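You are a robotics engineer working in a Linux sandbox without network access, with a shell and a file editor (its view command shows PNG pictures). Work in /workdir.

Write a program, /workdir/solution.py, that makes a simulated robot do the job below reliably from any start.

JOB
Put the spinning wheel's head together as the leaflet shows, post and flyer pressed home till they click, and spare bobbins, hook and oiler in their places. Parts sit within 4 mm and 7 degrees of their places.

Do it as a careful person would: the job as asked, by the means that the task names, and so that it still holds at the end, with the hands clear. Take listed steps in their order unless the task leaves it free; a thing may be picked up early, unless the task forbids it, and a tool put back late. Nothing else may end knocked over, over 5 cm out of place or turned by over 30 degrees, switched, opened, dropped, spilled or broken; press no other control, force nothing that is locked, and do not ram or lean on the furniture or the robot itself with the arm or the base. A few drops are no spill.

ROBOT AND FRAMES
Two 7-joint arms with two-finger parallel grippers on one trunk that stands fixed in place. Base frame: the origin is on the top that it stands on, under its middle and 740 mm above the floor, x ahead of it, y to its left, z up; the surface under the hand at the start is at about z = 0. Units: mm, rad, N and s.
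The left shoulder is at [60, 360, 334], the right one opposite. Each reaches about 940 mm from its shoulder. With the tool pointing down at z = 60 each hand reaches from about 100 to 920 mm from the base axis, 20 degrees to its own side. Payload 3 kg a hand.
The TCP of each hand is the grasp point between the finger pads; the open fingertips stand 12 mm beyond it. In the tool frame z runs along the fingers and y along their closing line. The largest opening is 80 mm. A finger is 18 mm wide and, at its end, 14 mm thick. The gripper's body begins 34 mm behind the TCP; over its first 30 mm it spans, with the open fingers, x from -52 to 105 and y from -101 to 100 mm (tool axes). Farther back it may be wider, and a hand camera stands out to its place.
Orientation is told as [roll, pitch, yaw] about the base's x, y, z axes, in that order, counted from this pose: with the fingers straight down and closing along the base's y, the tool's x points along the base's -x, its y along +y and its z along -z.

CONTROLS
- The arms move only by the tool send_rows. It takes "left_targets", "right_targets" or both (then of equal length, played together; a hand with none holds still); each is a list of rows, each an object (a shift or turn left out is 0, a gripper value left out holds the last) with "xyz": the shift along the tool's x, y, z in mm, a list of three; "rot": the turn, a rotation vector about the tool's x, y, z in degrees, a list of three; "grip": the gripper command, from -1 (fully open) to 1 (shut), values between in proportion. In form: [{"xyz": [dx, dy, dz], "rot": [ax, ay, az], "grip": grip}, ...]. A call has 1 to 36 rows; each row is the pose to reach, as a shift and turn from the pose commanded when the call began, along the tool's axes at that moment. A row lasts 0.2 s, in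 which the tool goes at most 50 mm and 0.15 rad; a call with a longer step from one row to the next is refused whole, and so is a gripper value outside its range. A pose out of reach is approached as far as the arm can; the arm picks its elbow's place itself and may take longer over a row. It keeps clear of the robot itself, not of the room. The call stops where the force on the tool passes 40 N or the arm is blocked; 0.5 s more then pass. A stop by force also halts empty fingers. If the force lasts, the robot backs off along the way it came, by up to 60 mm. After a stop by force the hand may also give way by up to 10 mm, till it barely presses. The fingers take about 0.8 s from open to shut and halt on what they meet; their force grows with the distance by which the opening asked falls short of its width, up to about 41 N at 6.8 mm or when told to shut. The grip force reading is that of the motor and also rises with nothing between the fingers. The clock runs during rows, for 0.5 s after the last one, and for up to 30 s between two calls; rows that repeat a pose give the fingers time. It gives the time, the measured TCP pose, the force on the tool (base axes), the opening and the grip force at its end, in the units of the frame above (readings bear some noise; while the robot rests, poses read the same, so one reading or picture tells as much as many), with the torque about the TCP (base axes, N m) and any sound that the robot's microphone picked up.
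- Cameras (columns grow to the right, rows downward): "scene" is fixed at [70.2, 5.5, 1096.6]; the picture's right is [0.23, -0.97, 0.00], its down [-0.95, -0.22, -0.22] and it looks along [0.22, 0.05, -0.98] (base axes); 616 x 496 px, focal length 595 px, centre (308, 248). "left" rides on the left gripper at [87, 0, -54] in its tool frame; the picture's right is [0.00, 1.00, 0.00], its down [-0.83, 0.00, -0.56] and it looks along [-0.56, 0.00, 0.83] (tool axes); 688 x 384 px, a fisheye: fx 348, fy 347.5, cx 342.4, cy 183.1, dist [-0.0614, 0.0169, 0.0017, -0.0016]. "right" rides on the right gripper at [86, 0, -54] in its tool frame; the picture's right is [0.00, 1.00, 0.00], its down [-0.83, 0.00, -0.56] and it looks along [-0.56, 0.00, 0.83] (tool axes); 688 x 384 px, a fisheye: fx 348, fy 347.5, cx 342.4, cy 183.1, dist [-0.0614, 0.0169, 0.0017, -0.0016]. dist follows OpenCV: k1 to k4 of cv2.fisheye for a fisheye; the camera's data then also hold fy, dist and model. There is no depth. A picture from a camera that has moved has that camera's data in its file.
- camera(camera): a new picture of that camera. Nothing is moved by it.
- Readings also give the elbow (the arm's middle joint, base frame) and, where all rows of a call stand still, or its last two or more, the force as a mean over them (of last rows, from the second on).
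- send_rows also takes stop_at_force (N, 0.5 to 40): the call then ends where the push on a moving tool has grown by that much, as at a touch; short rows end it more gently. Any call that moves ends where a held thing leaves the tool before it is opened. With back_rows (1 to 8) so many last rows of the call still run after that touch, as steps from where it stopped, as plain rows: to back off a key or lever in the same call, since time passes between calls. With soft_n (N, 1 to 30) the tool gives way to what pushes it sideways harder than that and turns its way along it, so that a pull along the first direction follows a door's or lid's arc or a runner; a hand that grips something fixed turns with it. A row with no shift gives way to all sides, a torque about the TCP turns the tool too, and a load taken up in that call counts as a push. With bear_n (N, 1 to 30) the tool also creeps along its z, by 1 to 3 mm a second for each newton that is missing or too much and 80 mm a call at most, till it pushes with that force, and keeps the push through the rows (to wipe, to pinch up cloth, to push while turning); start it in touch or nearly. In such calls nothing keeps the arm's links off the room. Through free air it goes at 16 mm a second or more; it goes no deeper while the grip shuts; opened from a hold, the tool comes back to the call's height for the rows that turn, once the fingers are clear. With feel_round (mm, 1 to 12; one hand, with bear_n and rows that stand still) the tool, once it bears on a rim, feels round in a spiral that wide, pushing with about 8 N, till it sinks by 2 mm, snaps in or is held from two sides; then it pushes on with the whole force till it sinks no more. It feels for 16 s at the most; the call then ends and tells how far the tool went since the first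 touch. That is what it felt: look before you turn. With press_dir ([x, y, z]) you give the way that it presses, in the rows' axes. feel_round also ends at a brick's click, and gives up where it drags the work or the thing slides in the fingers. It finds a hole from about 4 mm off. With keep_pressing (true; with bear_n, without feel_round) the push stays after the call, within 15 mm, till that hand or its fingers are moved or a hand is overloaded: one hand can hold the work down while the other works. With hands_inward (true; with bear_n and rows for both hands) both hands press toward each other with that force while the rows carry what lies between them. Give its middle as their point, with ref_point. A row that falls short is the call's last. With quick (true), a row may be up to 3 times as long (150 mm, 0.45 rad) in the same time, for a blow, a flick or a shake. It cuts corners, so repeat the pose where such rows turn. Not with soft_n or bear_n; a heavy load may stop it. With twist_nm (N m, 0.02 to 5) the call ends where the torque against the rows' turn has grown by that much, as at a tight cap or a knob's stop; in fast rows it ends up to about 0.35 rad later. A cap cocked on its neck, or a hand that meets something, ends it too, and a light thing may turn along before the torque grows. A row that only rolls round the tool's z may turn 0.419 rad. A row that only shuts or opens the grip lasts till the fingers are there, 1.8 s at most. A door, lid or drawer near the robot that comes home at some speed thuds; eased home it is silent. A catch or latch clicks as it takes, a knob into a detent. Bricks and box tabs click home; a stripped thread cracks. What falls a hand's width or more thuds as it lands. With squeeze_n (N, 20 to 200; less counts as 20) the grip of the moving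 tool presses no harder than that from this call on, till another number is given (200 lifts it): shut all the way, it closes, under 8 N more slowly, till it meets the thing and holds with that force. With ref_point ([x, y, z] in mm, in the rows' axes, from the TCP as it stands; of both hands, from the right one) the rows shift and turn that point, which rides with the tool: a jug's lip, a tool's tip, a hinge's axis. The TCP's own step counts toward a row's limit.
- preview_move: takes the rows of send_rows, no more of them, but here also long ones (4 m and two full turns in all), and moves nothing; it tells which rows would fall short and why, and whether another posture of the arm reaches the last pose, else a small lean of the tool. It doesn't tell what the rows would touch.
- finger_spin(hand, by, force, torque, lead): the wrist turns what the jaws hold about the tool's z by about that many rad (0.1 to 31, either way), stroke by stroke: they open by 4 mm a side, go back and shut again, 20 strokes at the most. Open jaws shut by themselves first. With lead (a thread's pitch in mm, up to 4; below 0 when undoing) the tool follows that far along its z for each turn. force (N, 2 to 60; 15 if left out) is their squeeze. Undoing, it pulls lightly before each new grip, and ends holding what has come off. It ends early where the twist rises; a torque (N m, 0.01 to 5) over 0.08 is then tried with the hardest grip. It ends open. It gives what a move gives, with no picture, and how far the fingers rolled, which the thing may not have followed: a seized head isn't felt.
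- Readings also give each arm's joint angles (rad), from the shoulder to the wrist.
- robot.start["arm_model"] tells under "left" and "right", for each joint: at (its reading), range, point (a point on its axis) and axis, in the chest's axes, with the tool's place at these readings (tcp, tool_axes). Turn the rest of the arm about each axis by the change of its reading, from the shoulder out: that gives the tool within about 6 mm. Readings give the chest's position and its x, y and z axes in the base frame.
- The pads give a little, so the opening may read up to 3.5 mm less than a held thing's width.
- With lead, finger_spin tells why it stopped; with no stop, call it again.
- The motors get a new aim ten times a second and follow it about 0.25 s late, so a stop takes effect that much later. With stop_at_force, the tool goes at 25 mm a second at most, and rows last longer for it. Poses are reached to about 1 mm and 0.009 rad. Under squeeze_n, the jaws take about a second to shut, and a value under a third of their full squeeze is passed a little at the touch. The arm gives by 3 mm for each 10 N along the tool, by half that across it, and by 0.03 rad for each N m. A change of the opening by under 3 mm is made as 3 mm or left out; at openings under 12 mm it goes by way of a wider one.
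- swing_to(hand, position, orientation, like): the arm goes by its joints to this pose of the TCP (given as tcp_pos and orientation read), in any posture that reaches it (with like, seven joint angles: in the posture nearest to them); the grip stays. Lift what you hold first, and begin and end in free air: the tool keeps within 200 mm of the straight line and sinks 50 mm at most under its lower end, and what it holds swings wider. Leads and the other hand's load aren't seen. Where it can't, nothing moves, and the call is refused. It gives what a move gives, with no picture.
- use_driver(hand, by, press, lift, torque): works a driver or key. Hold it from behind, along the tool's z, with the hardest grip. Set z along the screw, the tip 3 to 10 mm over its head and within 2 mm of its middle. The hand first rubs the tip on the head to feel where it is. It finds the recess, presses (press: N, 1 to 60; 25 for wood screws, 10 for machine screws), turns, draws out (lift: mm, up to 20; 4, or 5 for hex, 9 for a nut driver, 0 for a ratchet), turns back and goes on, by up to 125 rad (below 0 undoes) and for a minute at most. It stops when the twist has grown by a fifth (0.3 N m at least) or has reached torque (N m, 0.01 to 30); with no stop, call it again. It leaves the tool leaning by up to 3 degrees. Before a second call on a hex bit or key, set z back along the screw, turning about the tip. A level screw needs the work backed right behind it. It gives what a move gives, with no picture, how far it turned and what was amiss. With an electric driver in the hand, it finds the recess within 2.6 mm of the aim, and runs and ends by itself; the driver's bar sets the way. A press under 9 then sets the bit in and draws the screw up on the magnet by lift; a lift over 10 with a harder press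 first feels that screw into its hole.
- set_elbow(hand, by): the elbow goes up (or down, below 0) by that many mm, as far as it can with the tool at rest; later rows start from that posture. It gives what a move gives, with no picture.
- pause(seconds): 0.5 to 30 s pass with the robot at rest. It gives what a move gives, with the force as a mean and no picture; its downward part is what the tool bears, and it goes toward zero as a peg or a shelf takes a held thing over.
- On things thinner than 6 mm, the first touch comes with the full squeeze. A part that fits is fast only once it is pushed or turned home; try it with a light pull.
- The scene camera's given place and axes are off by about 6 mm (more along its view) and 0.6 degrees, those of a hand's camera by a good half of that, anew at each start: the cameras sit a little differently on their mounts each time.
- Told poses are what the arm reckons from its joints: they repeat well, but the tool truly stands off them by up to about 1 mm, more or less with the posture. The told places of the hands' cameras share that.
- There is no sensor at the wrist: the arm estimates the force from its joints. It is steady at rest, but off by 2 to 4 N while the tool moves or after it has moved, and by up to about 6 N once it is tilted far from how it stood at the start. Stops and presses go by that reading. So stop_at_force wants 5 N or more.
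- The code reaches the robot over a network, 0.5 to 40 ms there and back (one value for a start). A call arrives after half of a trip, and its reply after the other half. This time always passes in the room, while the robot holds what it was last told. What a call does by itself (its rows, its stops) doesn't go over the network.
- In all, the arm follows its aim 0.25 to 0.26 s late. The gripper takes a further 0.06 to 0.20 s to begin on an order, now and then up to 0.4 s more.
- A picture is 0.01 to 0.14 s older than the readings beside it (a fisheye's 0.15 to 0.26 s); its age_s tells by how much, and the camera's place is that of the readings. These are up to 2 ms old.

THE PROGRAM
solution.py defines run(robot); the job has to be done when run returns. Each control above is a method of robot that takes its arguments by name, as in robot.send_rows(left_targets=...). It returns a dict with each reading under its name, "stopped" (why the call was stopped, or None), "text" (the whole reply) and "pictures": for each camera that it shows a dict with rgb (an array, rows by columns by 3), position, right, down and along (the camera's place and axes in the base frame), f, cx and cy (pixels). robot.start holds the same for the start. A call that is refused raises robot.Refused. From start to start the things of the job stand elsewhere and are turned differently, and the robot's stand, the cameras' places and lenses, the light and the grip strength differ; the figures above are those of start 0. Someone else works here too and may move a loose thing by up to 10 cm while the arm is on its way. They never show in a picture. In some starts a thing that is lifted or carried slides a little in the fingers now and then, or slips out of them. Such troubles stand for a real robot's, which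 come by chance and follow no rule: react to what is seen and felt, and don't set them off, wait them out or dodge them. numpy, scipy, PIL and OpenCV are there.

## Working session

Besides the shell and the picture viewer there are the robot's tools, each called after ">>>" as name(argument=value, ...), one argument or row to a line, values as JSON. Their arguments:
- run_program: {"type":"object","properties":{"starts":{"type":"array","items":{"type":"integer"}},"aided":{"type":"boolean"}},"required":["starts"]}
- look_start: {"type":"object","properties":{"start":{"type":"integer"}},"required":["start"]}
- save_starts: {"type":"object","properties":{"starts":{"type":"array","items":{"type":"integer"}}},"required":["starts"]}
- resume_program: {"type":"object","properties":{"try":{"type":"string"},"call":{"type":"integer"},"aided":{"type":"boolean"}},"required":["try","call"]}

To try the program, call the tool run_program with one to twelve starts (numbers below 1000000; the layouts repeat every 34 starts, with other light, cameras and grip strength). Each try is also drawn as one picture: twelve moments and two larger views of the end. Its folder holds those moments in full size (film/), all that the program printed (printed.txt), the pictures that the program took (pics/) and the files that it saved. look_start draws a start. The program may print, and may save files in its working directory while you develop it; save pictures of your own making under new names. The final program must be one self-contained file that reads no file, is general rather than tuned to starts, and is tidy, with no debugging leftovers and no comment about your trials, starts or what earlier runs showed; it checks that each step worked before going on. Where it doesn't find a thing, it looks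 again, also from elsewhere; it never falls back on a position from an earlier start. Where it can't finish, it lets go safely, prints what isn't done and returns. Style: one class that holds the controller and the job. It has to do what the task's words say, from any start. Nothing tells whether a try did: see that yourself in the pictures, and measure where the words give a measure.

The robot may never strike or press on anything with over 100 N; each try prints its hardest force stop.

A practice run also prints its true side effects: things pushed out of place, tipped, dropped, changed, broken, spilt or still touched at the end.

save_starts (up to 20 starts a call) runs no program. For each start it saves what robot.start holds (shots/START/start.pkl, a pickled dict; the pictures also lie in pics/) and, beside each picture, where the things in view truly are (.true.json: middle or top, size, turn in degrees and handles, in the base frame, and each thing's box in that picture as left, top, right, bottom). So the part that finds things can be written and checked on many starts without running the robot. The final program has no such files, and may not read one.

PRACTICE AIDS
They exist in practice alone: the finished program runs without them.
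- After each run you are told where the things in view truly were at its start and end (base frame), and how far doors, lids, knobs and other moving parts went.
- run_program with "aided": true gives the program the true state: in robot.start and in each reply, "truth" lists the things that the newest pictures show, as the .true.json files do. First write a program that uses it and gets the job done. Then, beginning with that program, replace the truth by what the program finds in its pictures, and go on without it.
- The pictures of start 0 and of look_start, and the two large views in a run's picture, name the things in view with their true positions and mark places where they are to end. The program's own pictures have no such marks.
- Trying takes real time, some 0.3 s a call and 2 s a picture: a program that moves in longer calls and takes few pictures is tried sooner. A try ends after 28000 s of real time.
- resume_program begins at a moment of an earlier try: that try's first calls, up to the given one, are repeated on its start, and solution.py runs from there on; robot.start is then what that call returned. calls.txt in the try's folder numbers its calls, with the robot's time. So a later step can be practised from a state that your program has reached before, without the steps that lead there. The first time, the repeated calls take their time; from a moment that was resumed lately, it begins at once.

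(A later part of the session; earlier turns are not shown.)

View /workdir/my/m0.png

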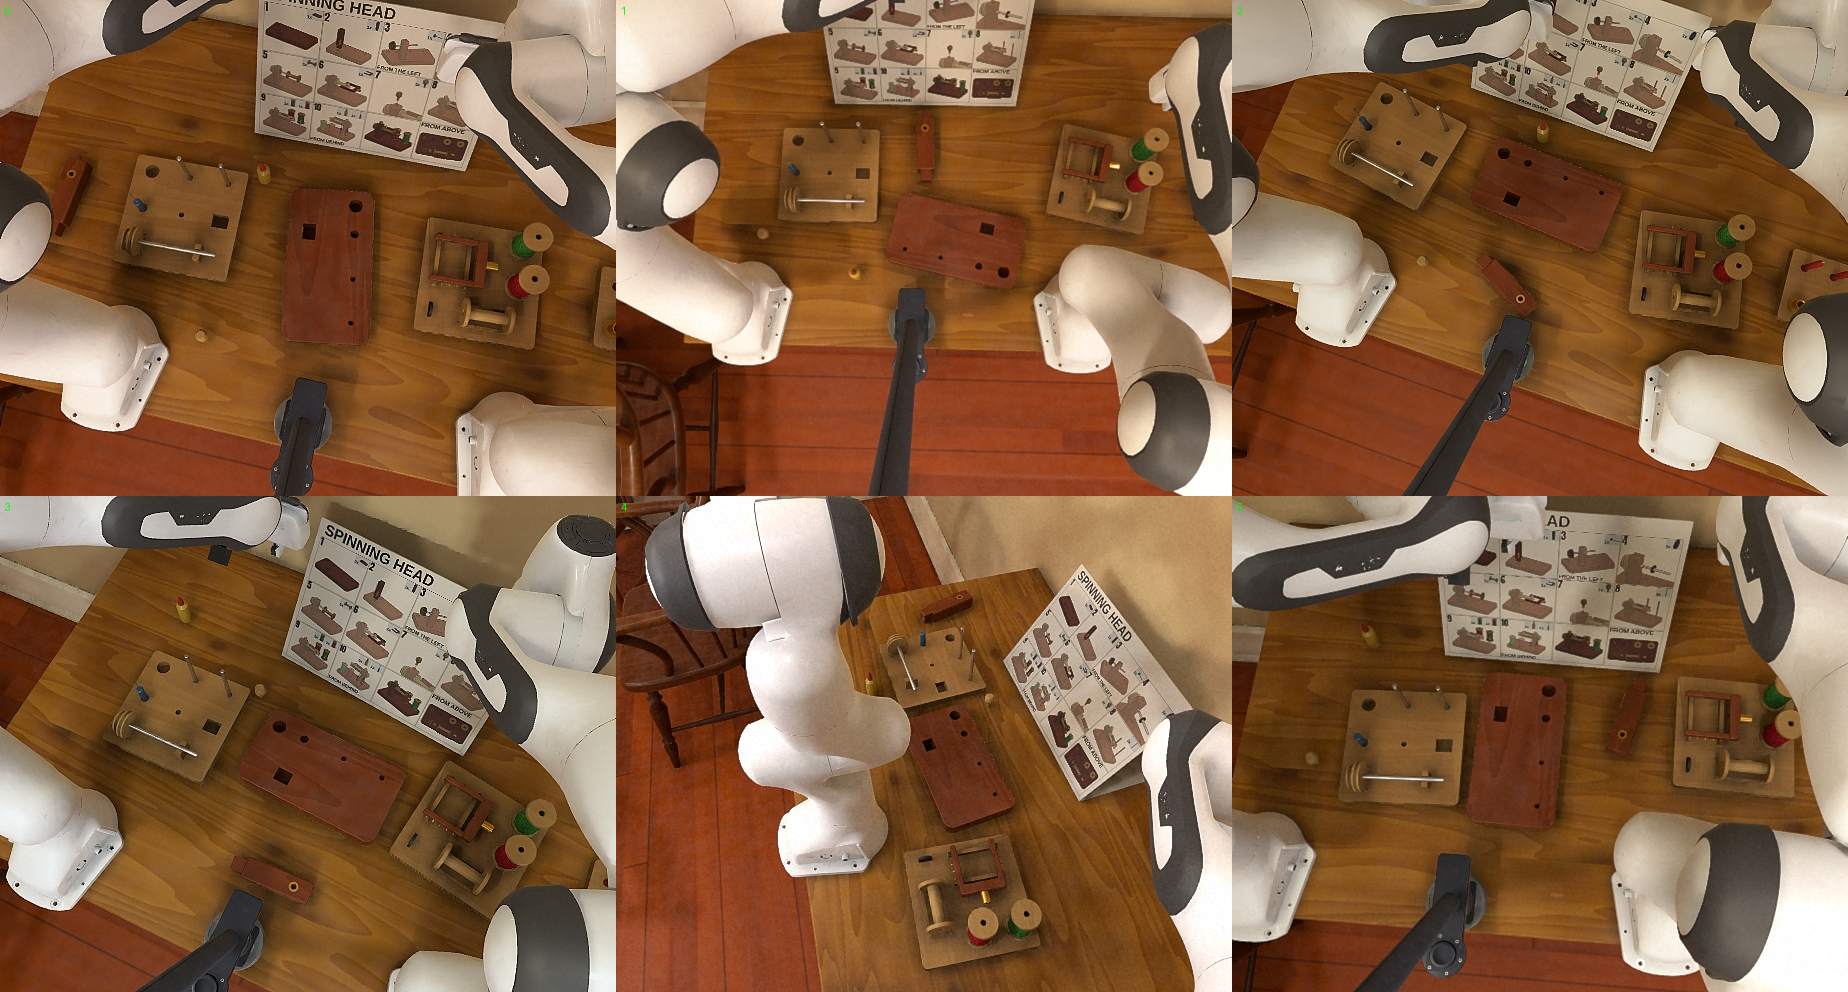

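View /workdir/my/m1.png

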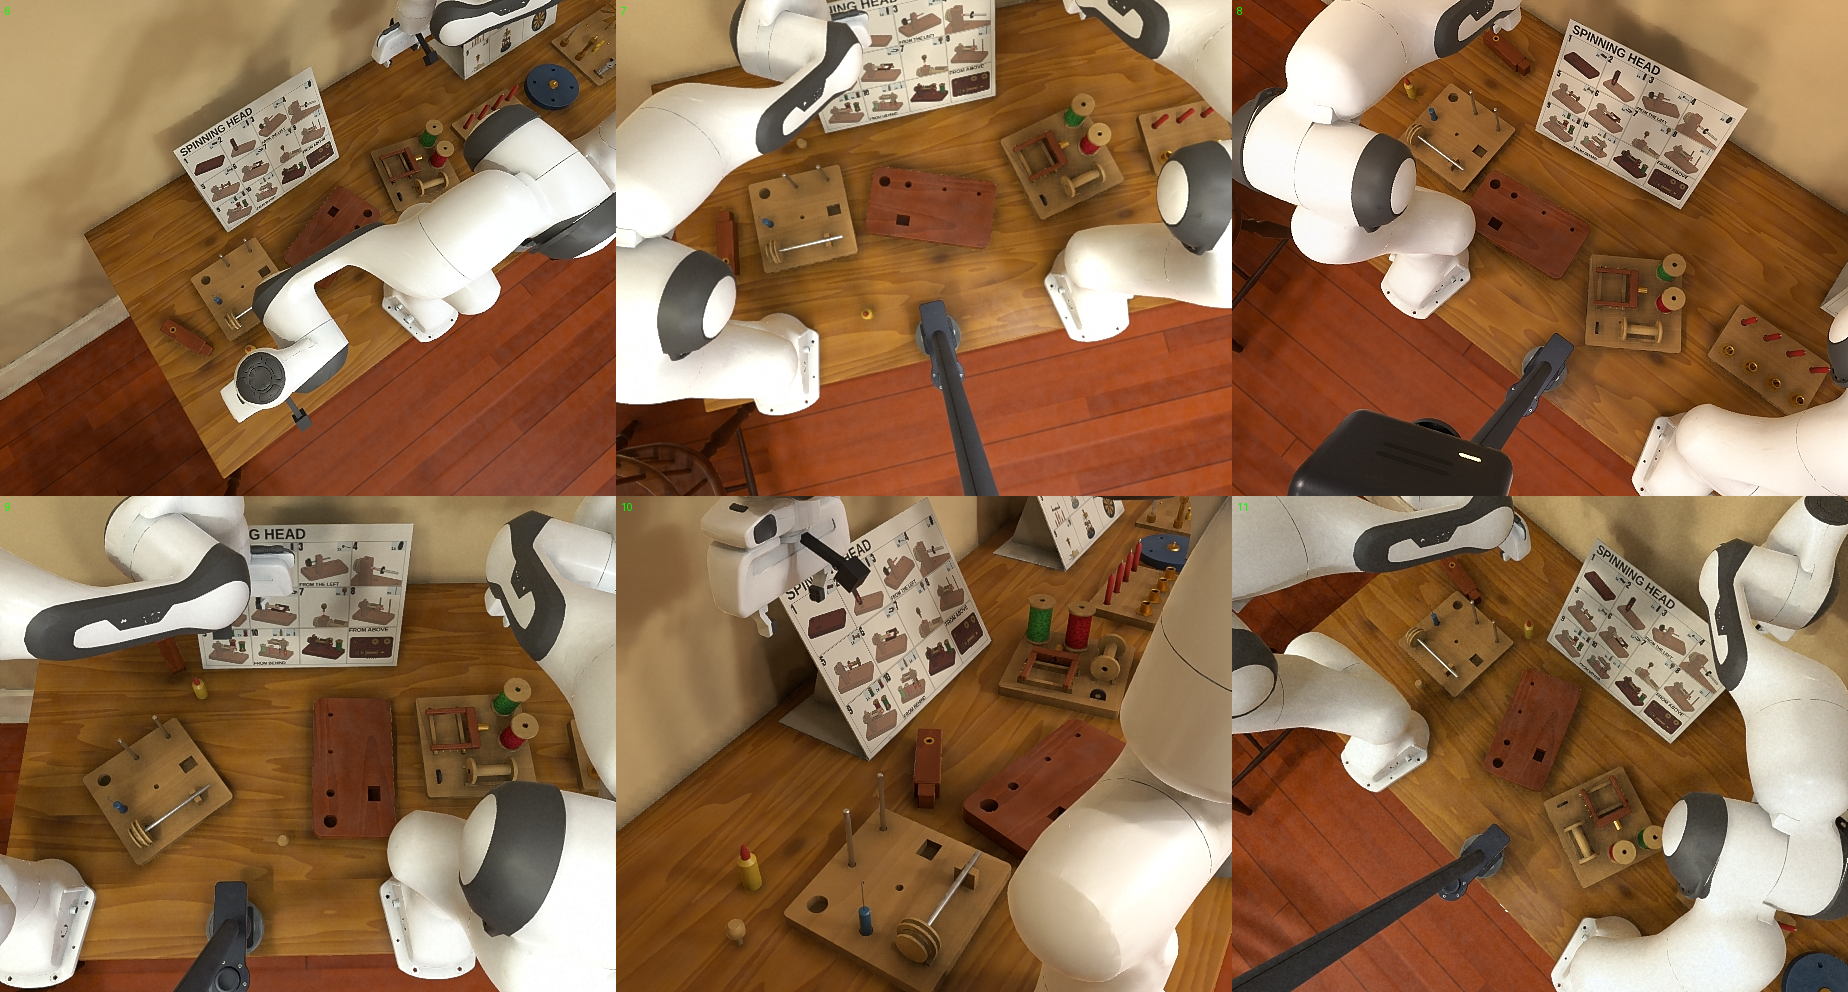

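View /workdir/my/m2.png

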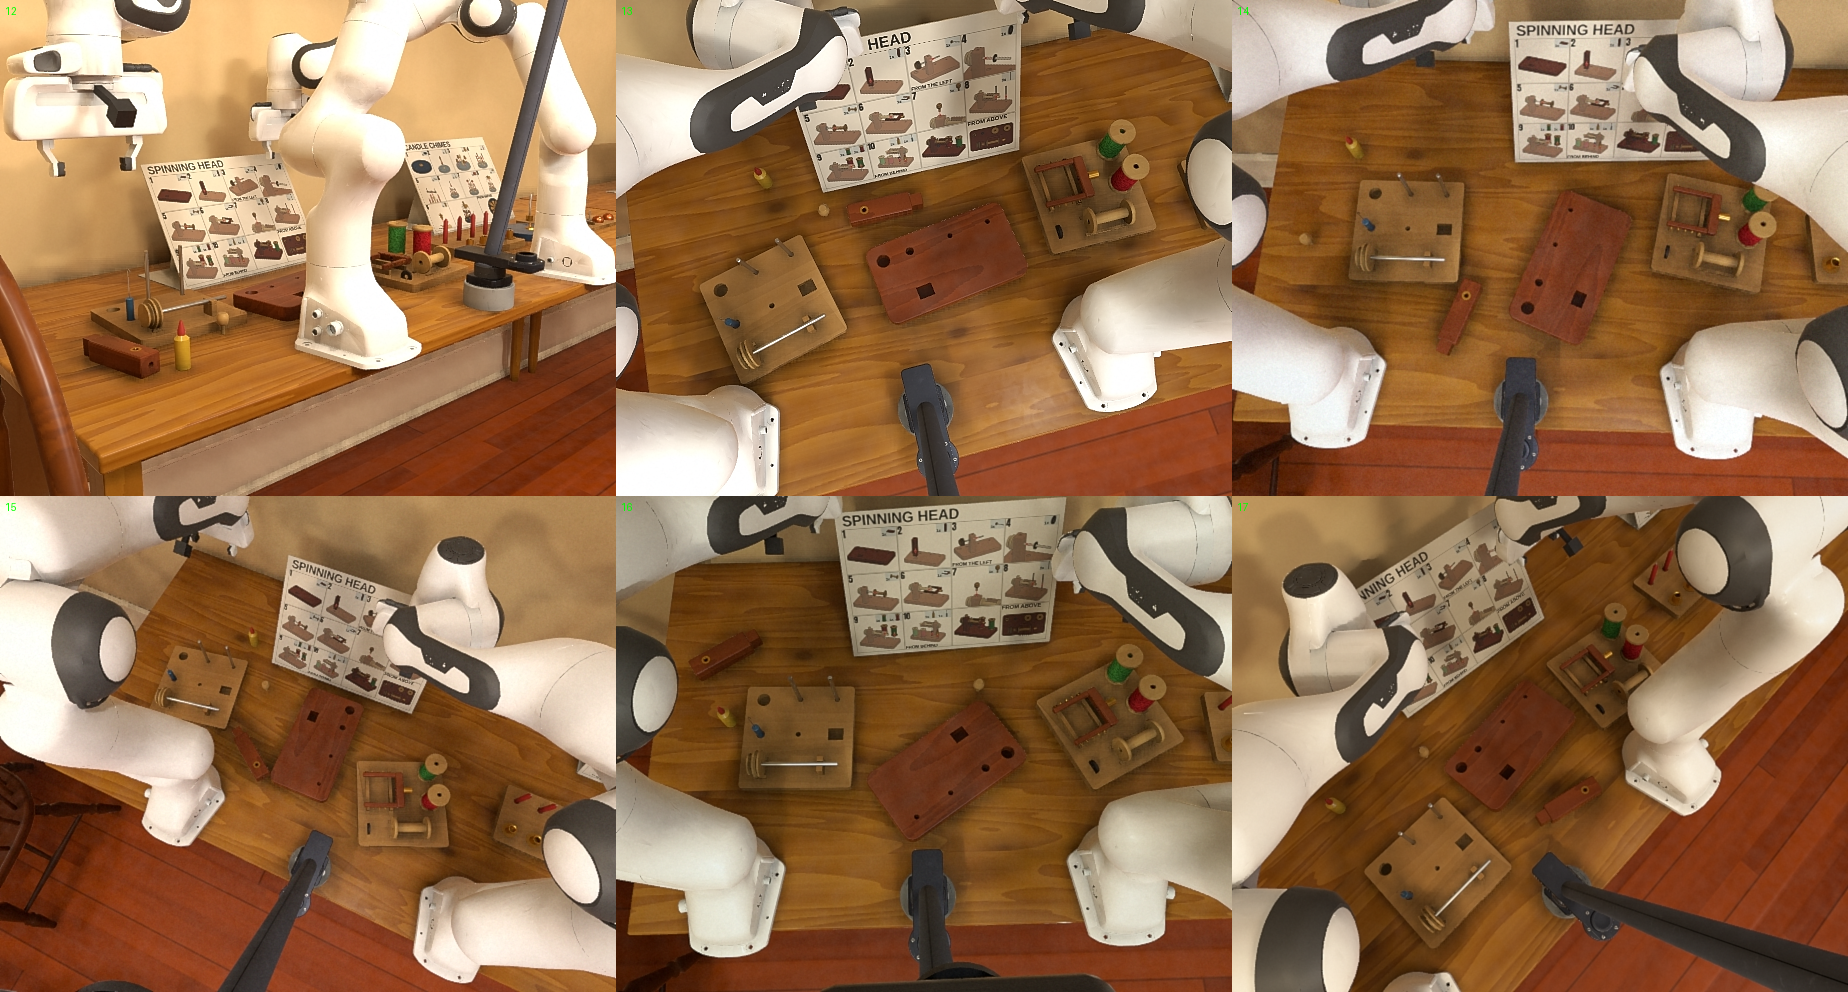

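View /workdir/my/m3.png

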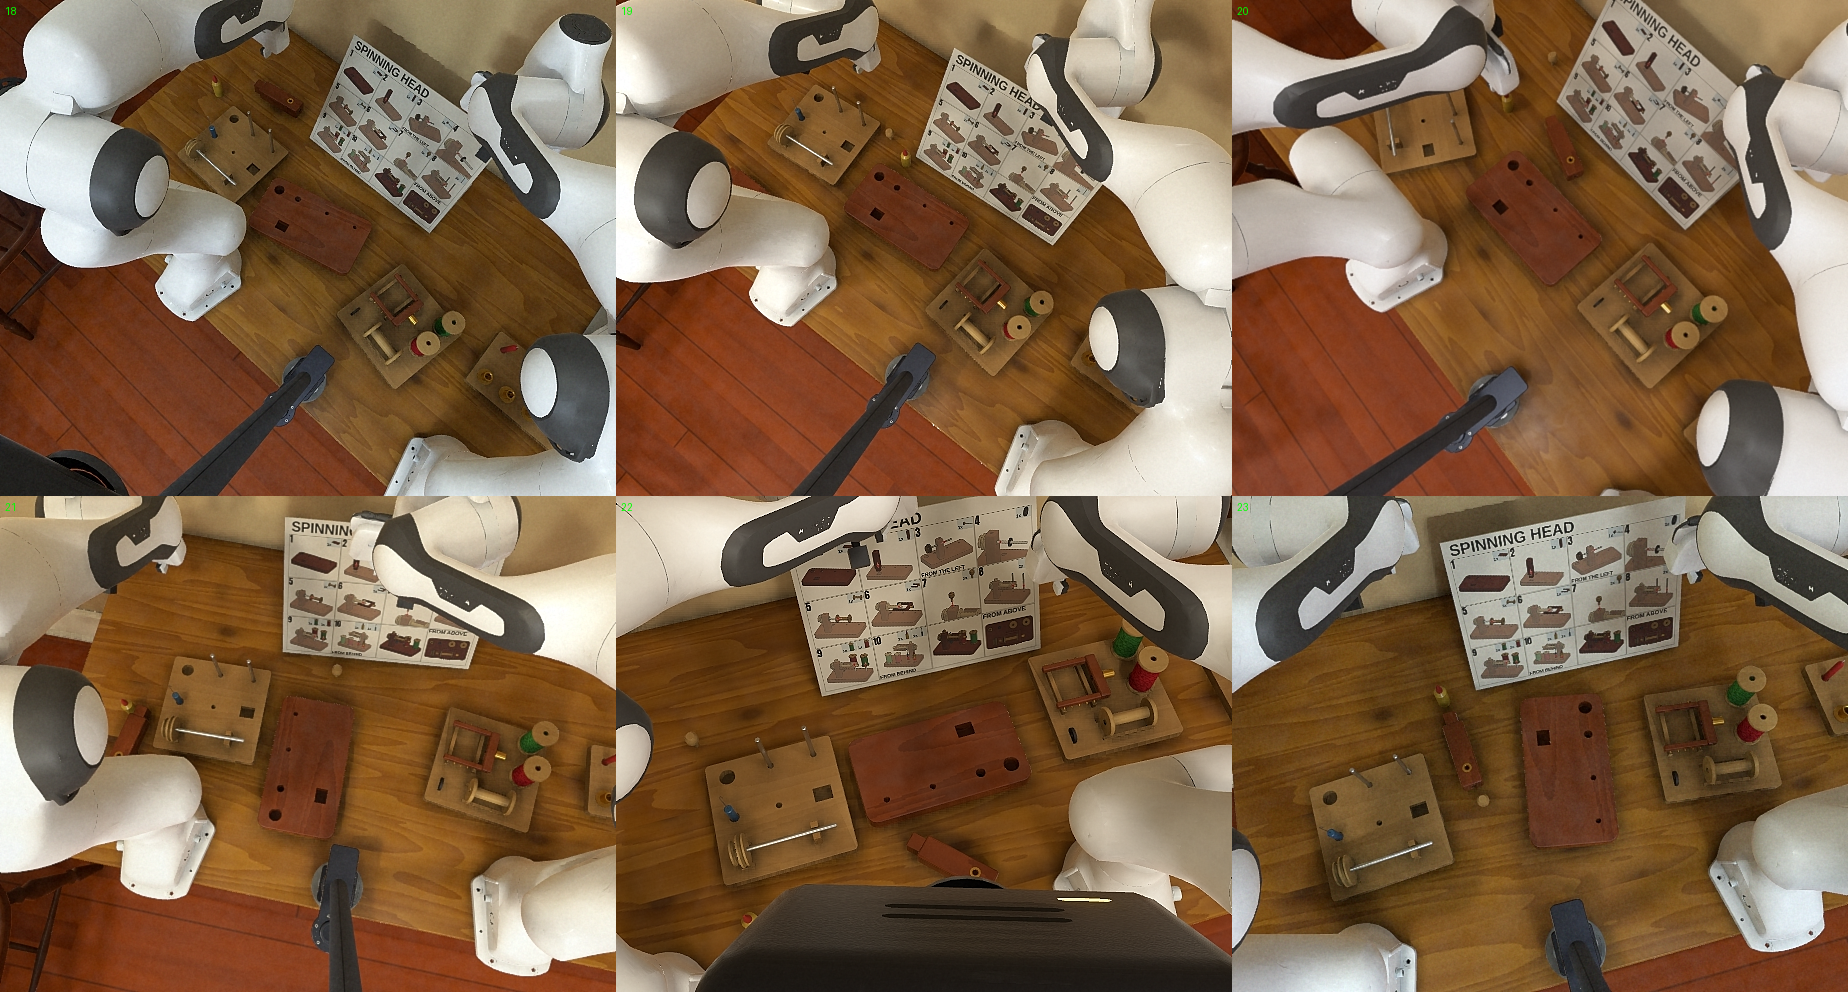

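View /workdir/my/m4.png

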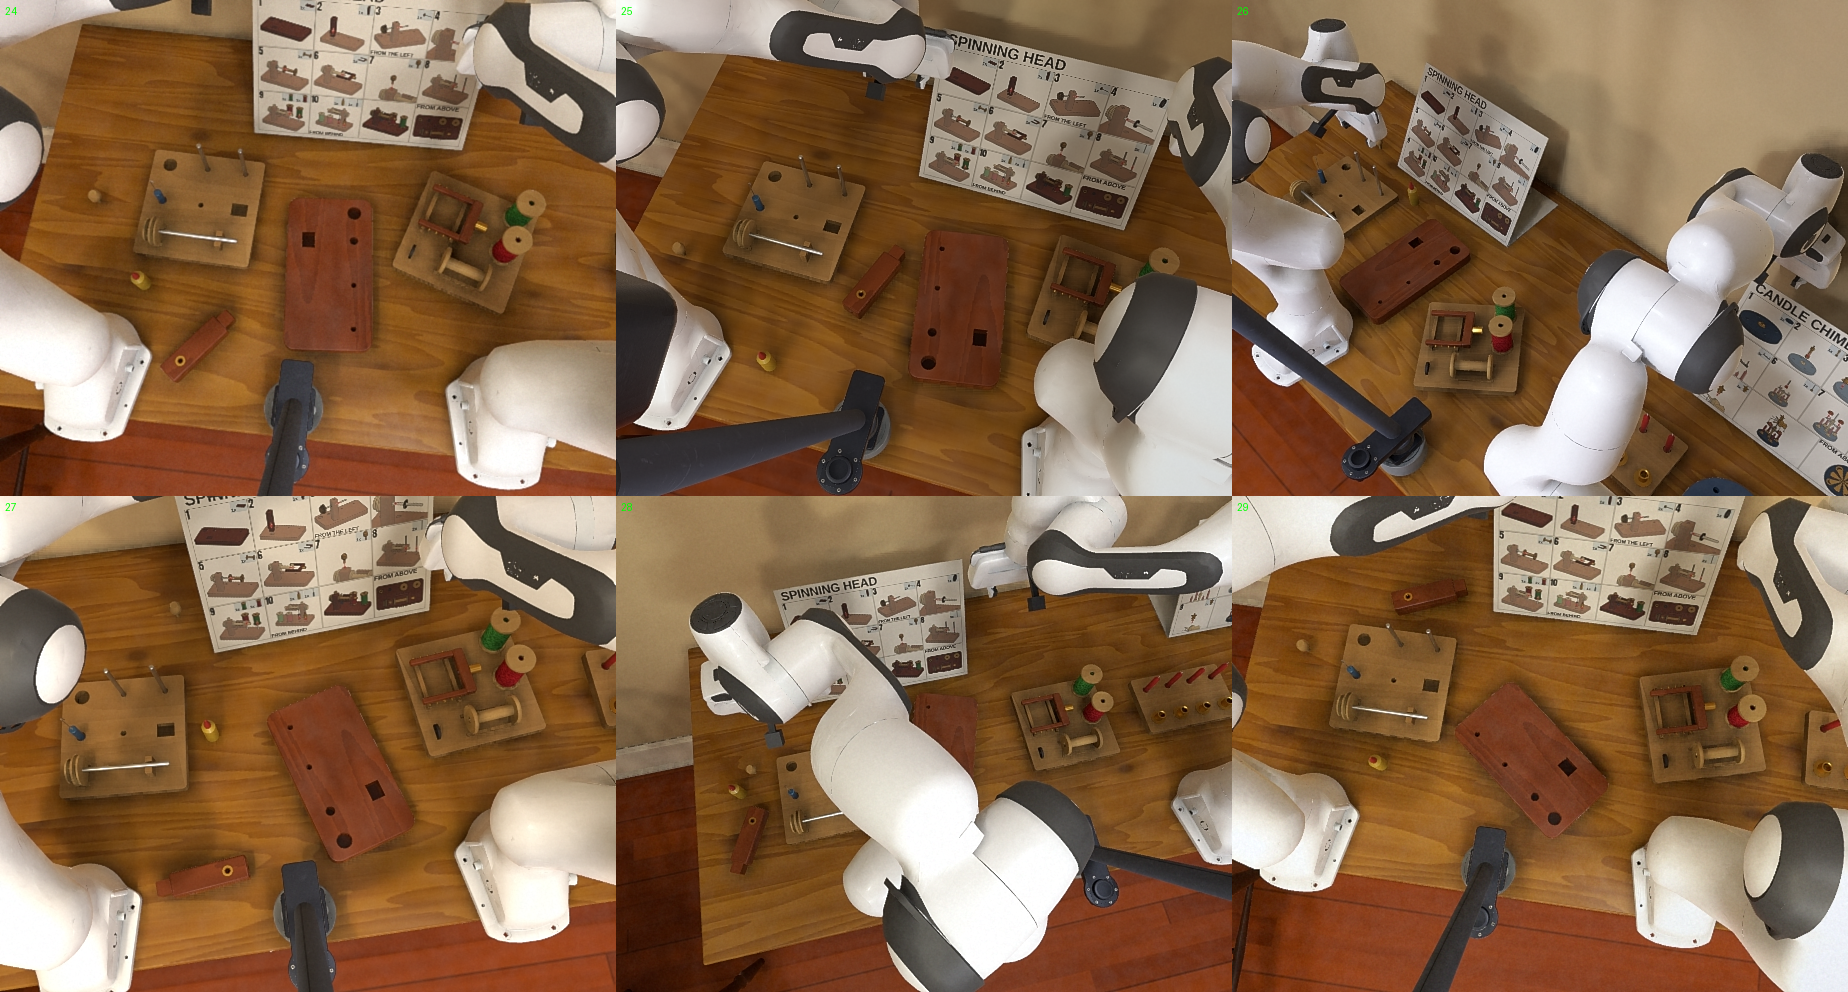

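View /workdir/my/m5.png

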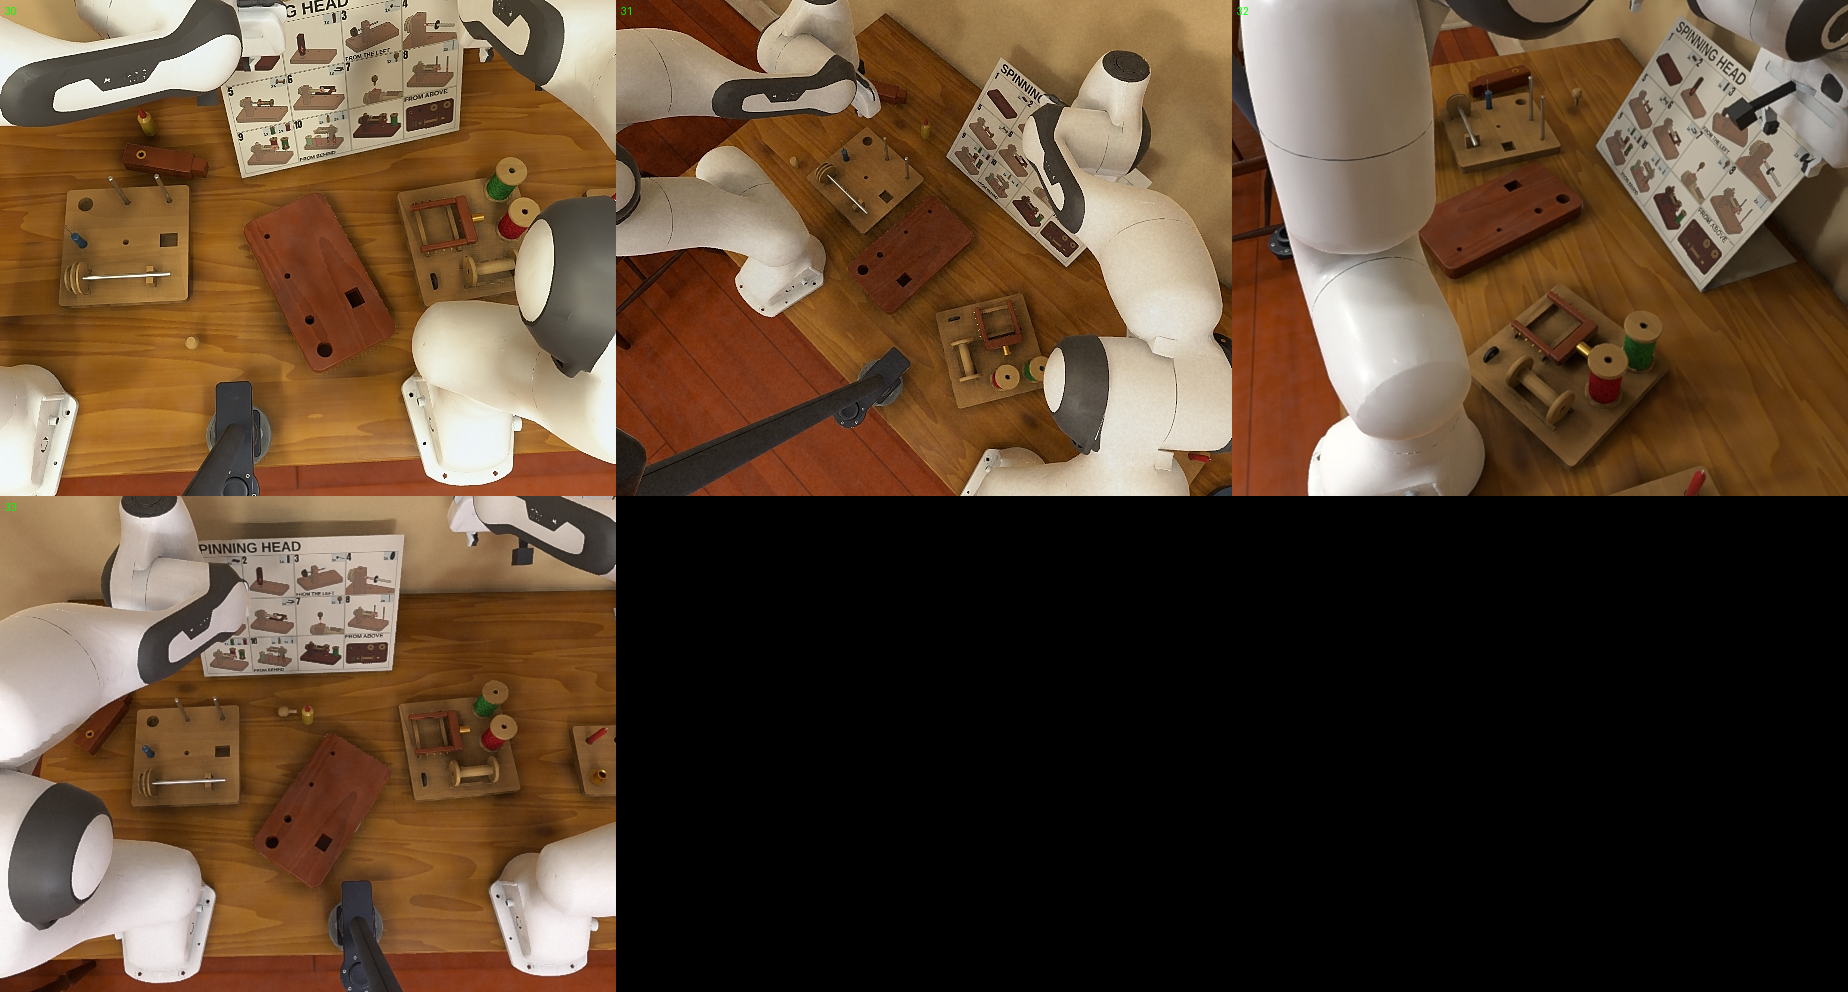

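```bash
cd /workdir; cat > my/tab2.py <<'E'
import json,pickle,numpy as np
names=set()
for n in range(34):
    th={}
    for c in ['scene','left','right']:
        for t in json.load(open(f'shots/{n}/pics/000_{c}.true.json'))['things']:
            k=(t['name'],tuple(t['centre'])); th[k]=t; names.add((t['name'],tuple(t['size'])))
    s=pickle.load(open(f'shots/{n}/start.pkl','rb'))
    def f(nm):
        r=[t for t in th.values() if t['name']==nm]
        return ' '.join('(z%d,t%d)'%(t['centre'][2],t['tilt']) for t in r) or '-'
    print(n,'base',f('spinning head base'),'post',f('bearing post'),'knob',f('tension knob'),'oil',f('yellow oiler'),'L',np.round(s['left_tcp_pos']),s['left_orientation'],'R',np.round(s['right_tcp_pos']),s['chest position'], s['arm_model']['left']['point'][0],s['pictures']['scene']['f'])
print(sorted(names))
E
python3 my/tab2.py
cat > solution.py <<'E'
import numpy as np, json, os
from scipy.spatial.transform import Rotation as Rot
R0=np.diag([-1.,1,-1])
def rmat(o): return Rot.from_euler('xyz',o).as_matrix()@R0
class A:
    def __init__(s,r):
        s.r=r; s.st=r.start
    def pose(s,h): return np.array(s.st[h+'_tcp_pos']), rmat(s.st[h+'_orientation'])
    def move(s,h,p,R):
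        p0,Ra=s.pose(h)
        d=Ra.T@(np.array(p)-p0); w=Rot.from_matrix(Ra.T@R).as_rotvec()
        n=int(max(np.linalg.norm(d)/45,np.linalg.norm(w)/0.14))+1
        rows=[{'xyz':list(d*i/n),'rot':list(np.degrees(w)*i/n)} for i in range(1,n+1)]
        rows.append(rows[-1])
        s.st=s.r.send_rows(**{h+'_targets':rows})
        return s.st
def run(robot):
    print(os.getcwd(), os.listdir('.'), os.path.exists('/workdir/my'))
    print([x for x in dir(robot)])
    a=A(robot)
    r=a.move('left',[450,400,350],rmat([0,0,0]))
    print(r['text']); print(r.keys()); print(r['pictures'].keys())
    R=rmat([0,-0.5,0])
    nrm=np.array([-0.89,0,0.45])
    for (x,z) in [(625,200),(590,130),(555,62)]:
        for y in ([-140,-45,55,155] if z!=130 else [155,55,-45,-140]):
            c=np.array([x,y,z])+nrm*150
            p=c-R@np.array([86,0,-54])
            r=a.move('right',p,R)
            print(p,r['right_tcp_pos'],r['stopped'])
            q=robot.camera(camera='right')
    print(q['text']); print(q.keys())
E
```

```text
0 base (z15,t0) post (z18,t90) knob (z20,t0) oil (z40,t0) L [603. 270. 331.] [0.0, 0.0, 0.0] R [ 522. -177.  317.] [0.0, -0.0, 334.0] [60.0, 360.0, 0.0] 594.6
1 base (z15,t0) post (z18,t90) knob (z20,t0) oil (z40,t0) L [585.  26. 351.] [0.0, -0.001, 0.0] R [ 358. -452.  356.] [-0.0, 0.0, 334.0] [60.0, 360.0, 0.0] 487.2
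2 base (z15,t0) post (z18,t90) knob (z20,t0) oil (z40,t0) L [505. 191. 272.] [0.0, 0.0, 0.0] R [ 542. -236.  271.] [0.1, 0.0, 333.9] [60.0, 360.0, 0.0] 520.8
3 base (z15,t0) post (z18,t90) knob (z20,t0) oil (z40,t0) L [578. 227. 292.] [0.0, 0.002, 0.0] R [ 537. -225.  290.] [-0.0, -0.0, 334.0] [60.0, 360.0, 0.0] 586.3
4 base (z15,t0) post (z18,t90) knob (z20,t0) oil (z40,t0) L [ 68. 780. 263.] [0.002, 0.0, 0.0] R [562. 110. 308.] [-0.0, -0.1, 334.1] [60.0, 360.0, 0.0] 503.4
5 base (z15,t0) post (z18,t90) knob (z20,t0) oil (z40,t0) L [485. -16. 355.] [0.0, 0.0, 0.0] R [ 465. -443.  356.] [-0.0, 0.0, 334.0] [60.0, 360.0, 0.0] 583.1
6 base (z15,t0) post (z18,t90) knob (z20,t0) oil (z40,t0) L [ 69. 780. 284.] [0.0, 0.0, 0.0] R [566.  44. 248.] [0.0, 0.1, 334.1] [60.0, 360.0, 0.0] 405.3
7 base (z15,t0) post (z18,t90) knob (z20,t0) oil (z40,t0) L [552. 100. 290.] [-0.002, -0.002, 0.0] R [ 532. -452.  288.] [0.1, -0.1, 333.9] [60.0, 360.0, 0.0] 511.5
8 base (z15,t0) post (z18,t90) knob - oil (z40,t0) L [456. 507. 356.] [0.0, -0.002, -0.002] R [ 694. -360.  241.] [0.1, 0.1, 334.0] [60.0, 360.0, 0.0] 517.3
9 base (z15,t0) post (z76,t0) knob (z20,t0) oil (z40,t0) L [485. -16. 318.] [0.0, 0.0, 0.0] R [ 446. -502.  318.] [-0.1, 0.0, 334.0] [60.0, 360.0, 0.0] 527.2
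10 base (z15,t0) post (z18,t90) knob (z20,t0) oil (z40,t0) L [530. 208. 330.] [0.0, 0.0, 0.0] R [ 648. -232.  338.] [0.0, 0.1, 334.2] [60.0, 360.0, 0.0] 681.4
11 base (z15,t0) post (z18,t90) knob (z20,t0) oil (z40,t0) L [450. 396. 348.] [0.002, -0.002, 0.0] R [690. -53. 313.] [0.0, -0.2, 334.1] [60.0, 360.0, 0.0] 451.5
12 base (z15,t0) post (z18,t90) knob (z20,t0) oil (z40,t0) L [ 68. 780. 335.] [0.0, 0.0, 0.0] R [577.  65. 272.] [-0.1, -0.1, 333.9] [60.0, 360.0, 0.0] 681.4
13 base (z15,t0) post (z18,t90) knob (z20,t0) oil (z40,t0) L [557.  60. 282.] [0.0, 0.0, 0.0] R [ 573. -360.  281.] [0.1, -0.1, 334.0] [60.0, 360.0, 0.0] 527.4
14 base (z15,t0) post (z18,t90) knob (z20,t0) oil (z40,t0) L [592. 154. 294.] [0.0, 0.0, 0.0] R [ 481. -250.  303.] [-0.0, 0.1, 333.8] [60.0, 360.0, 0.0] 547.6
15 base (z15,t0) post (z18,t90) knob (z20,t0) oil (z40,t0) L [519. 468. 339.] [0.0, 0.002, 0.0] R [484. -26. 275.] [0.1, 0.0, 333.8] [60.0, 360.0, 0.0] 405.5
16 base (z15,t0) post (z18,t90) knob (z20,t0) oil (z40,t0) L [599. 226. 296.] [0.0, 0.0, 0.0] R [ 437. -292.  346.] [-0.1, 0.1, 334.1] [60.0, 360.0, 0.0] 577.0
17 base (z15,t0) post (z18,t90) knob (z20,t0) oil (z40,t0) L [485. -11. 261.] [0.0, 0.0, 0.0] R [ 504. -444.  248.] [0.1, 0.0, 334.2] [60.0, 360.0, 0.0] 489.7
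18 base (z15,t0) post (z18,t90) knob - oil (z40,t0) L [421. 521. 355.] [0.0, 0.0, 0.0] R [584.   7. 324.] [-0.3, 0.0, 334.0] [60.0, 360.0, 0.0] 438.6
19 base (z15,t0) post (z18,t90) knob (z20,t0) oil (z40,t0) L [437. 493. 287.] [0.0, -0.002, 0.002] R [617.  61. 289.] [-0.2, 0.2, 334.0] [60.0, 360.0, 0.0] 434.3
20 base (z15,t0) post (z18,t90) knob (z20,t0) oil (z40,t0) L [345. 431. 326.] [0.0, 0.0, 0.0] R [647.  17. 271.] [0.1, -0.0, 333.9] [60.0, 360.0, 0.0] 494.8
21 base (z15,t0) post (z18,t90) knob (z20,t0) oil (z40,t0) L [482. 468. 272.] [0.0, 0.0, -0.002] R [517.  -9. 323.] [-0.2, 0.0, 334.0] [60.0, 360.0, 0.0] 511.0
22 base (z15,t0) post (z18,t90) knob (z20,t0) oil (z40,t0) L [555. -77. 333.] [0.0, 0.0, 0.0] R [ 382. -380.  354.] [-0.0, -0.1, 333.9] [60.0, 360.0, 0.0] 670.6
23 base (z15,t0) post (z18,t90) knob (z20,t0) oil (z40,t0) L [585. 184. 338.] [0.0, 0.0, 0.0] R [ 454. -334.  345.] [-0.1, 0.1, 334.0] [60.0, 360.0, 0.0] 560.6
24 base (z15,t0) post (z18,t90) knob (z20,t0) oil (z40,t0) L [621. 187. 302.] [0.0, 0.0, 0.0] R [ 497. -281.  301.] [0.0, -0.2, 334.0] [60.0, 360.0, 0.0] 569.4
25 base (z15,t0) post (z18,t90) knob (z20,t0) oil (z40,t0) L [552.  94. 246.] [0.0, 0.0, 0.0] R [ 456. -453.  306.] [-0.0, 0.2, 333.9] [60.0, 360.0, 0.0] 630.9
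26 base (z15,t0) post (z18,t90) knob (z20,t0) oil (z40,t0) L [382. 552. 267.] [0.0, 0.0, 0.0] R [ 694. -360.  266.] [0.0, 0.2, 334.2] [60.0, 360.0, 0.0] 681.4
27 base (z15,t0) post (z18,t90) knob (z20,t0) oil (z40,t0) L [670.  48. 272.] [0.0, 0.0, 0.0] R [ 430. -318.  288.] [0.1, 0.2, 333.9] [60.0, 360.0, 0.0] 595.8
28 base (z15,t0) post (z18,t90) knob (z20,t0) oil (z40,t0) L [360. 546. 318.] [0.0, 0.0, 0.0] R [521.  52. 323.] [0.0, 0.1, 334.3] [60.0, 360.0, 0.0] 459.0
29 base (z15,t0) post (z18,t90) knob (z20,t0) oil (z40,t0) L [576.  60. 353.] [0.0, 0.0, 0.0] R [ 508. -414.  304.] [0.1, 0.1, 333.9] [60.0, 360.0, 0.0] 572.1
30 base (z15,t0) post (z18,t90) knob (z20,t0) oil (z40,t0) L [486.  -2. 313.] [-0.005, 0.0, 0.007] R [ 495. -436.  297.] [0.2, 0.1, 334.0] [60.0, 360.0, 0.0] 617.5
31 base (z15,t0) post (z18,t90) knob (z20,t0) oil (z40,t0) L [364. 458. 257.] [0.0, 0.0, -0.002] R [570.  16. 281.] [0.1, -0.0, 334.0] [60.0, 360.0, 0.0] 484.1
32 base (z15,t0) post (z18,t90) knob (z20,t0) oil - L [586. 297. 277.] [0.0, 0.0, 0.0] R [ 608. -208.  279.] [-0.0, -0.1, 334.0] [60.0, 360.0, 0.0] 569.4
33 base (z15,t0) post (z18,t90) knob (z11,t90) oil (z40,t0) L [497. 273. 280.] [0.0, 0.0, 0.0] R [ 624. -257.  330.] [0.1, -0.1, 334.0] [60.0, 360.0, 0.0] 537.4
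[('bearing post', (36.0, 40.0, 152.0)), ('blue threading hook', (14.0, 14.0, 109.0)), ('bobbin board', (220.0, 215.0, 36.0)), ('chimes leaflet', (420.0, 193.0, 265.0)), ('empty bobbin', (52.0, 52.0, 85.0)), ('green wool bobbin', (52.0, 52.0, 85.0)), ('leather washer', (28.0, 28.0, 5.0)), ('red chime candle', (13.0, 13.0, 90.0)), ('red wool bobbin', (52.0, 52.0, 85.0)), ('spindle parts board', (220.0, 215.0, 50.0)), ('spinning head base', (290.0, 160.0, 30.0)), ('spinning head leaflet', (420.0, 193.0, 265.0)), ('steel bobbin pin', (8.0, 8.0, 118.0)), ('tension knob', (22.0, 22.0, 40.0)), ('whorl spindle', (54.0, 54.0, 170.0)), ('wooden flyer', (18.0, 95.0, 120.0)), ('yellow oiler', (24.0, 24.0, 80.0))]
```

>>> run_program(
  starts=[0],
  aided=true,
)

```text
start 0: the program ran to its end; ended at 18 s after 25 calls; force stops 0; side effects: none; picture: runs/004_start0/film.png
truly, at the start (base frame, mm): spinning head base middle [284.0, 15.0, 15.0], turned -171.0 degrees; whorl spindle middle [248.0, 305.0, 47.0], turned -10.0 degrees; leather washer middle [244.0, -182.0, 25.0], turned -177.0 degrees; empty bobbin middle [250.0, -279.0, 46.0], turned -177.0 degrees; tension knob middle [107.0, 211.0, 20.0], turned 160.0 degrees; blue threading hook middle [315.0, 383.0, 61.0], turned -88.0 degrees; yellow oiler middle [429.0, 174.0, 40.0], turned -45.0 degrees; steel bobbin pin middle [396.0, 236.0, 65.0], turned -88.0 degrees; red wool bobbin middle [320.0, -333.0, 63.0], turned -87.0 degrees; steel bobbin pin middle [393.0, 311.0, 65.0], turned -88.0 degrees; green wool bobbin middle [395.0, -330.0, 63.0], turned -87.0 degrees; bearing post middle [304.0, 533.0, 18.0], turned 176.0 degrees; wooden flyer middle [340.0, -225.0, 38.0], turned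 90.0 degrees; spinning head leaflet middle [618.0, 8.0, 133.0], turned -89.0 degrees; bobbin board middle [315.0, -263.0, 18.0], turned -87.0 degrees; spindle parts board middle [316.0, 308.0, 25.0], turned -88.0 degrees
truly, at the end (base frame, mm): spinning head base middle [284.0, 15.0, 15.0], turned -171.0 degrees; whorl spindle middle [248.0, 305.0, 47.0], turned -10.0 degrees; leather washer middle [244.0, -182.0, 25.0], turned -177.0 degrees; tension knob middle [107.0, 211.0, 20.0], turned 160.0 degrees; blue threading hook middle [315.0, 383.0, 61.0], turned -88.0 degrees; yellow oiler middle [429.0, 174.0, 40.0], turned -45.0 degrees; steel bobbin pin middle [396.0, 236.0, 65.0], turned -88.0 degrees; steel bobbin pin middle [393.0, 311.0, 65.0], turned -88.0 degrees; bearing post middle [304.0, 533.0, 18.0], turned 176.0 degrees; wooden flyer middle [340.0, -225.0, 38.0], turned 90.0 degrees; spinning head leaflet middle [618.0, 8.0, 133.0], turned -89.0 degrees; spindle parts board middle [316.0, 308.0, 25.0], turned -88.0 degrees
ineno__', '__format__', '__ge__', '__getattr__', '__getattribute__', '__getstate__', '__gt__', '__hash__', '__init__', '__init_subclass__', '__le__', '__lt__', '__module__', '__ne__', '__new__', '__reduce__', '__reduce_ex__', '__repr__', '__setattr__', '__sizeof__', '__static_attributes__', '__str__', '__subclasshook__', '__weakref__', '_answer', '_n', 'start']
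clock: 1.8
left_tcp_pos: [449.3, 399.9, 350.5]
left_orientation: [0.0, 0.0, 0.0]
left_wrist_force: [0.5, -0.9, -0.5]
left_ft_torque: [0.2, 0.04, 0.02]
left_gripper_width: 80.1
left_grip_force: 0.1
left_joint angles: [-0.038, -0.497, -0.058, 2.52, -0.03, 1.117, -0.077]
left_elbow: [-19.1, 361.9, 651.1]
right_tcp_pos: [522.1, -176.8, 316.9]
right_orientation: [-0.002, 0.0, 0.002]
right_wrist_force: [-0.1, -0.4, 1.0]
right_ft_torque: [0.03, 0.04, 0.04]
right_gripper_width: 80.1
right_grip_force: 0.0
right_joint angles: [0.279, -0.133, 0.094, 2.264, 0.014, 1.012, 0.365]
right_elbow: [96.2, -341.9, 657.9]
left joints allow a turn about the tool's z of: [4.538, -3.142]
chest position: [-0.1, -0.0, 334.0]
chest axes: [[1.0, 0.0002, 0.0], [-0.0002, 1.0, 0.0], [0.0, 0.0, 1.0]]
dict_keys(['stopped', 'text', 'clock', 'left_tcp_pos', 'left_orientation', 'left_wrist_force', 'left_ft_torque', 'left_gripper_width', 'left_grip_force', 'left_joint angles', 'left_elbow', 'right_tcp_pos', 'right_orientation', 'right_wrist_force', 'right_ft_torque', 'right_gripper_width', 'right_grip_force', 'right_joint angles', 'right_elbow', "left joints allow a turn about the tool's z of", 'chest position', 'chest axes', 'truth', 'pictures'])
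dict_keys([])
[ 592.86107941 -140.          261.34113798] [593.1, -140.6, 261.6] None
[592.86107941 -45.         261.34113798] [592.6, -44.7, 261.4] None
[592.86107941  55.         261.34113798] [592.9, 55.2, 261.0] None
[592.86107941 155.         261.34113798] [593.0, 154.6, 261.6] None
[557.86107941 155.         191.34113798] [558.0, 155.6, 191.2] None
[557.86107941  55.         191.34113798] [557.7, 54.8, 191.1] None
[557.86107941 -45.         191.34113798] [558.2, -45.2, 191.4] None
[ 557.86107941 -140.          191.34113798] [557.2, -139.6, 191.4] None
[ 522.86107941 -140.          123.34113798] [523.3, -140.8, 123.4] None
[522.86107941 -45.         123.34113798] [522.8, -44.7, 122.9] None
[522.86107941  55.         123.34113798] [523.3, 55.4, 123.2] None
[522.86107941 155.         123.34113798] [522.8, 155.3, 124.3] None
taken
dict_keys(['stopped', 'text', 'taken', 'truth', 'pictures'])
```

```bash
cd /workdir; ls runs/004_start0 runs/004_start0/pics; head -5 runs/004_start0/printed.txt | cut -c1-600; cat runs/004_start0/calls.txt | head; python3 - <<'E'
from PIL import Image
import glob
fs=sorted(glob.glob('runs/004_start0/pics/*right.png'))
print(fs)
fs=fs[-12:]
W=Image.new('RGB',(688*3,384*4))
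for i,f in enumerate(fs):
    W.paste(Image.open(f).rotate(180),(688*(i//4),384*(i%4)))
W.save('my/leaf.png')
E
```

```text
runs/004_start0:
calls.txt
film
film.png
pics
printed.txt
solution.py

runs/004_start0/pics:
000_left.json
000_left.png
000_right.json
000_right.png
000_scene.json
000_scene.png
003_right.json
003_right.png
005_right.json
005_right.png
008_right.json
008_right.png
010_right.json
010_right.png
012_right.json
012_right.png
014_right.json
014_right.png
017_right.json
017_right.png
019_right.json
019_right.png
021_right.json
021_right.png
023_right.json
023_right.png
026_right.json
026_right.png
028_right.json
028_right.png
/workdir/runs/004_start0 ['.link', 'solution.py', 'printed.txt', 'pics'] True
['Refused', '__class__', '__delattr__', '__dict__', '__dir__', '__doc__', '__eq__', '__firstlineno__', '__format__', '__ge__', '__getattr__', '__getattribute__', '__getstate__', '__gt__', '__hash__', '__init__', '__init_subclass__', '__le__', '__lt__', '__module__', '__ne__', '__new__', '__reduce__', '__reduce_ex__', '__repr__', '__setattr__', '__sizeof__', '__static_attributes__', '__str__', '__subclasshook__', '__weakref__', '_answer', '_n', 'start']
clock: 1.8
left_tcp_pos: [449.3, 399.9, 350.5]
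left_orientation: [0.0, 0.0, 0.0]
1 1.8 s send_rows
2 3.3 s send_rows
3 3.3 s camera
4 4.6 s send_rows
5 4.6 s camera
6 6.0 s send_rows
7 6.0 s camera
8 7.3 s send_rows
9 7.3 s camera
10 8.4 s send_rows
['runs/004_start0/pics/000_right.png', 'runs/004_start0/pics/003_right.png', 'runs/004_start0/pics/005_right.png', 'runs/004_start0/pics/008_right.png', 'runs/004_start0/pics/010_right.png', 'runs/004_start0/pics/012_right.png', 'runs/004_start0/pics/014_right.png', 'runs/004_start0/pics/017_right.png', 'runs/004_start0/pics/019_right.png', 'runs/004_start0/pics/021_right.png', 'runs/004_start0/pics/023_right.png', 'runs/004_start0/pics/026_right.png', 'runs/004_start0/pics/028_right.png']
```

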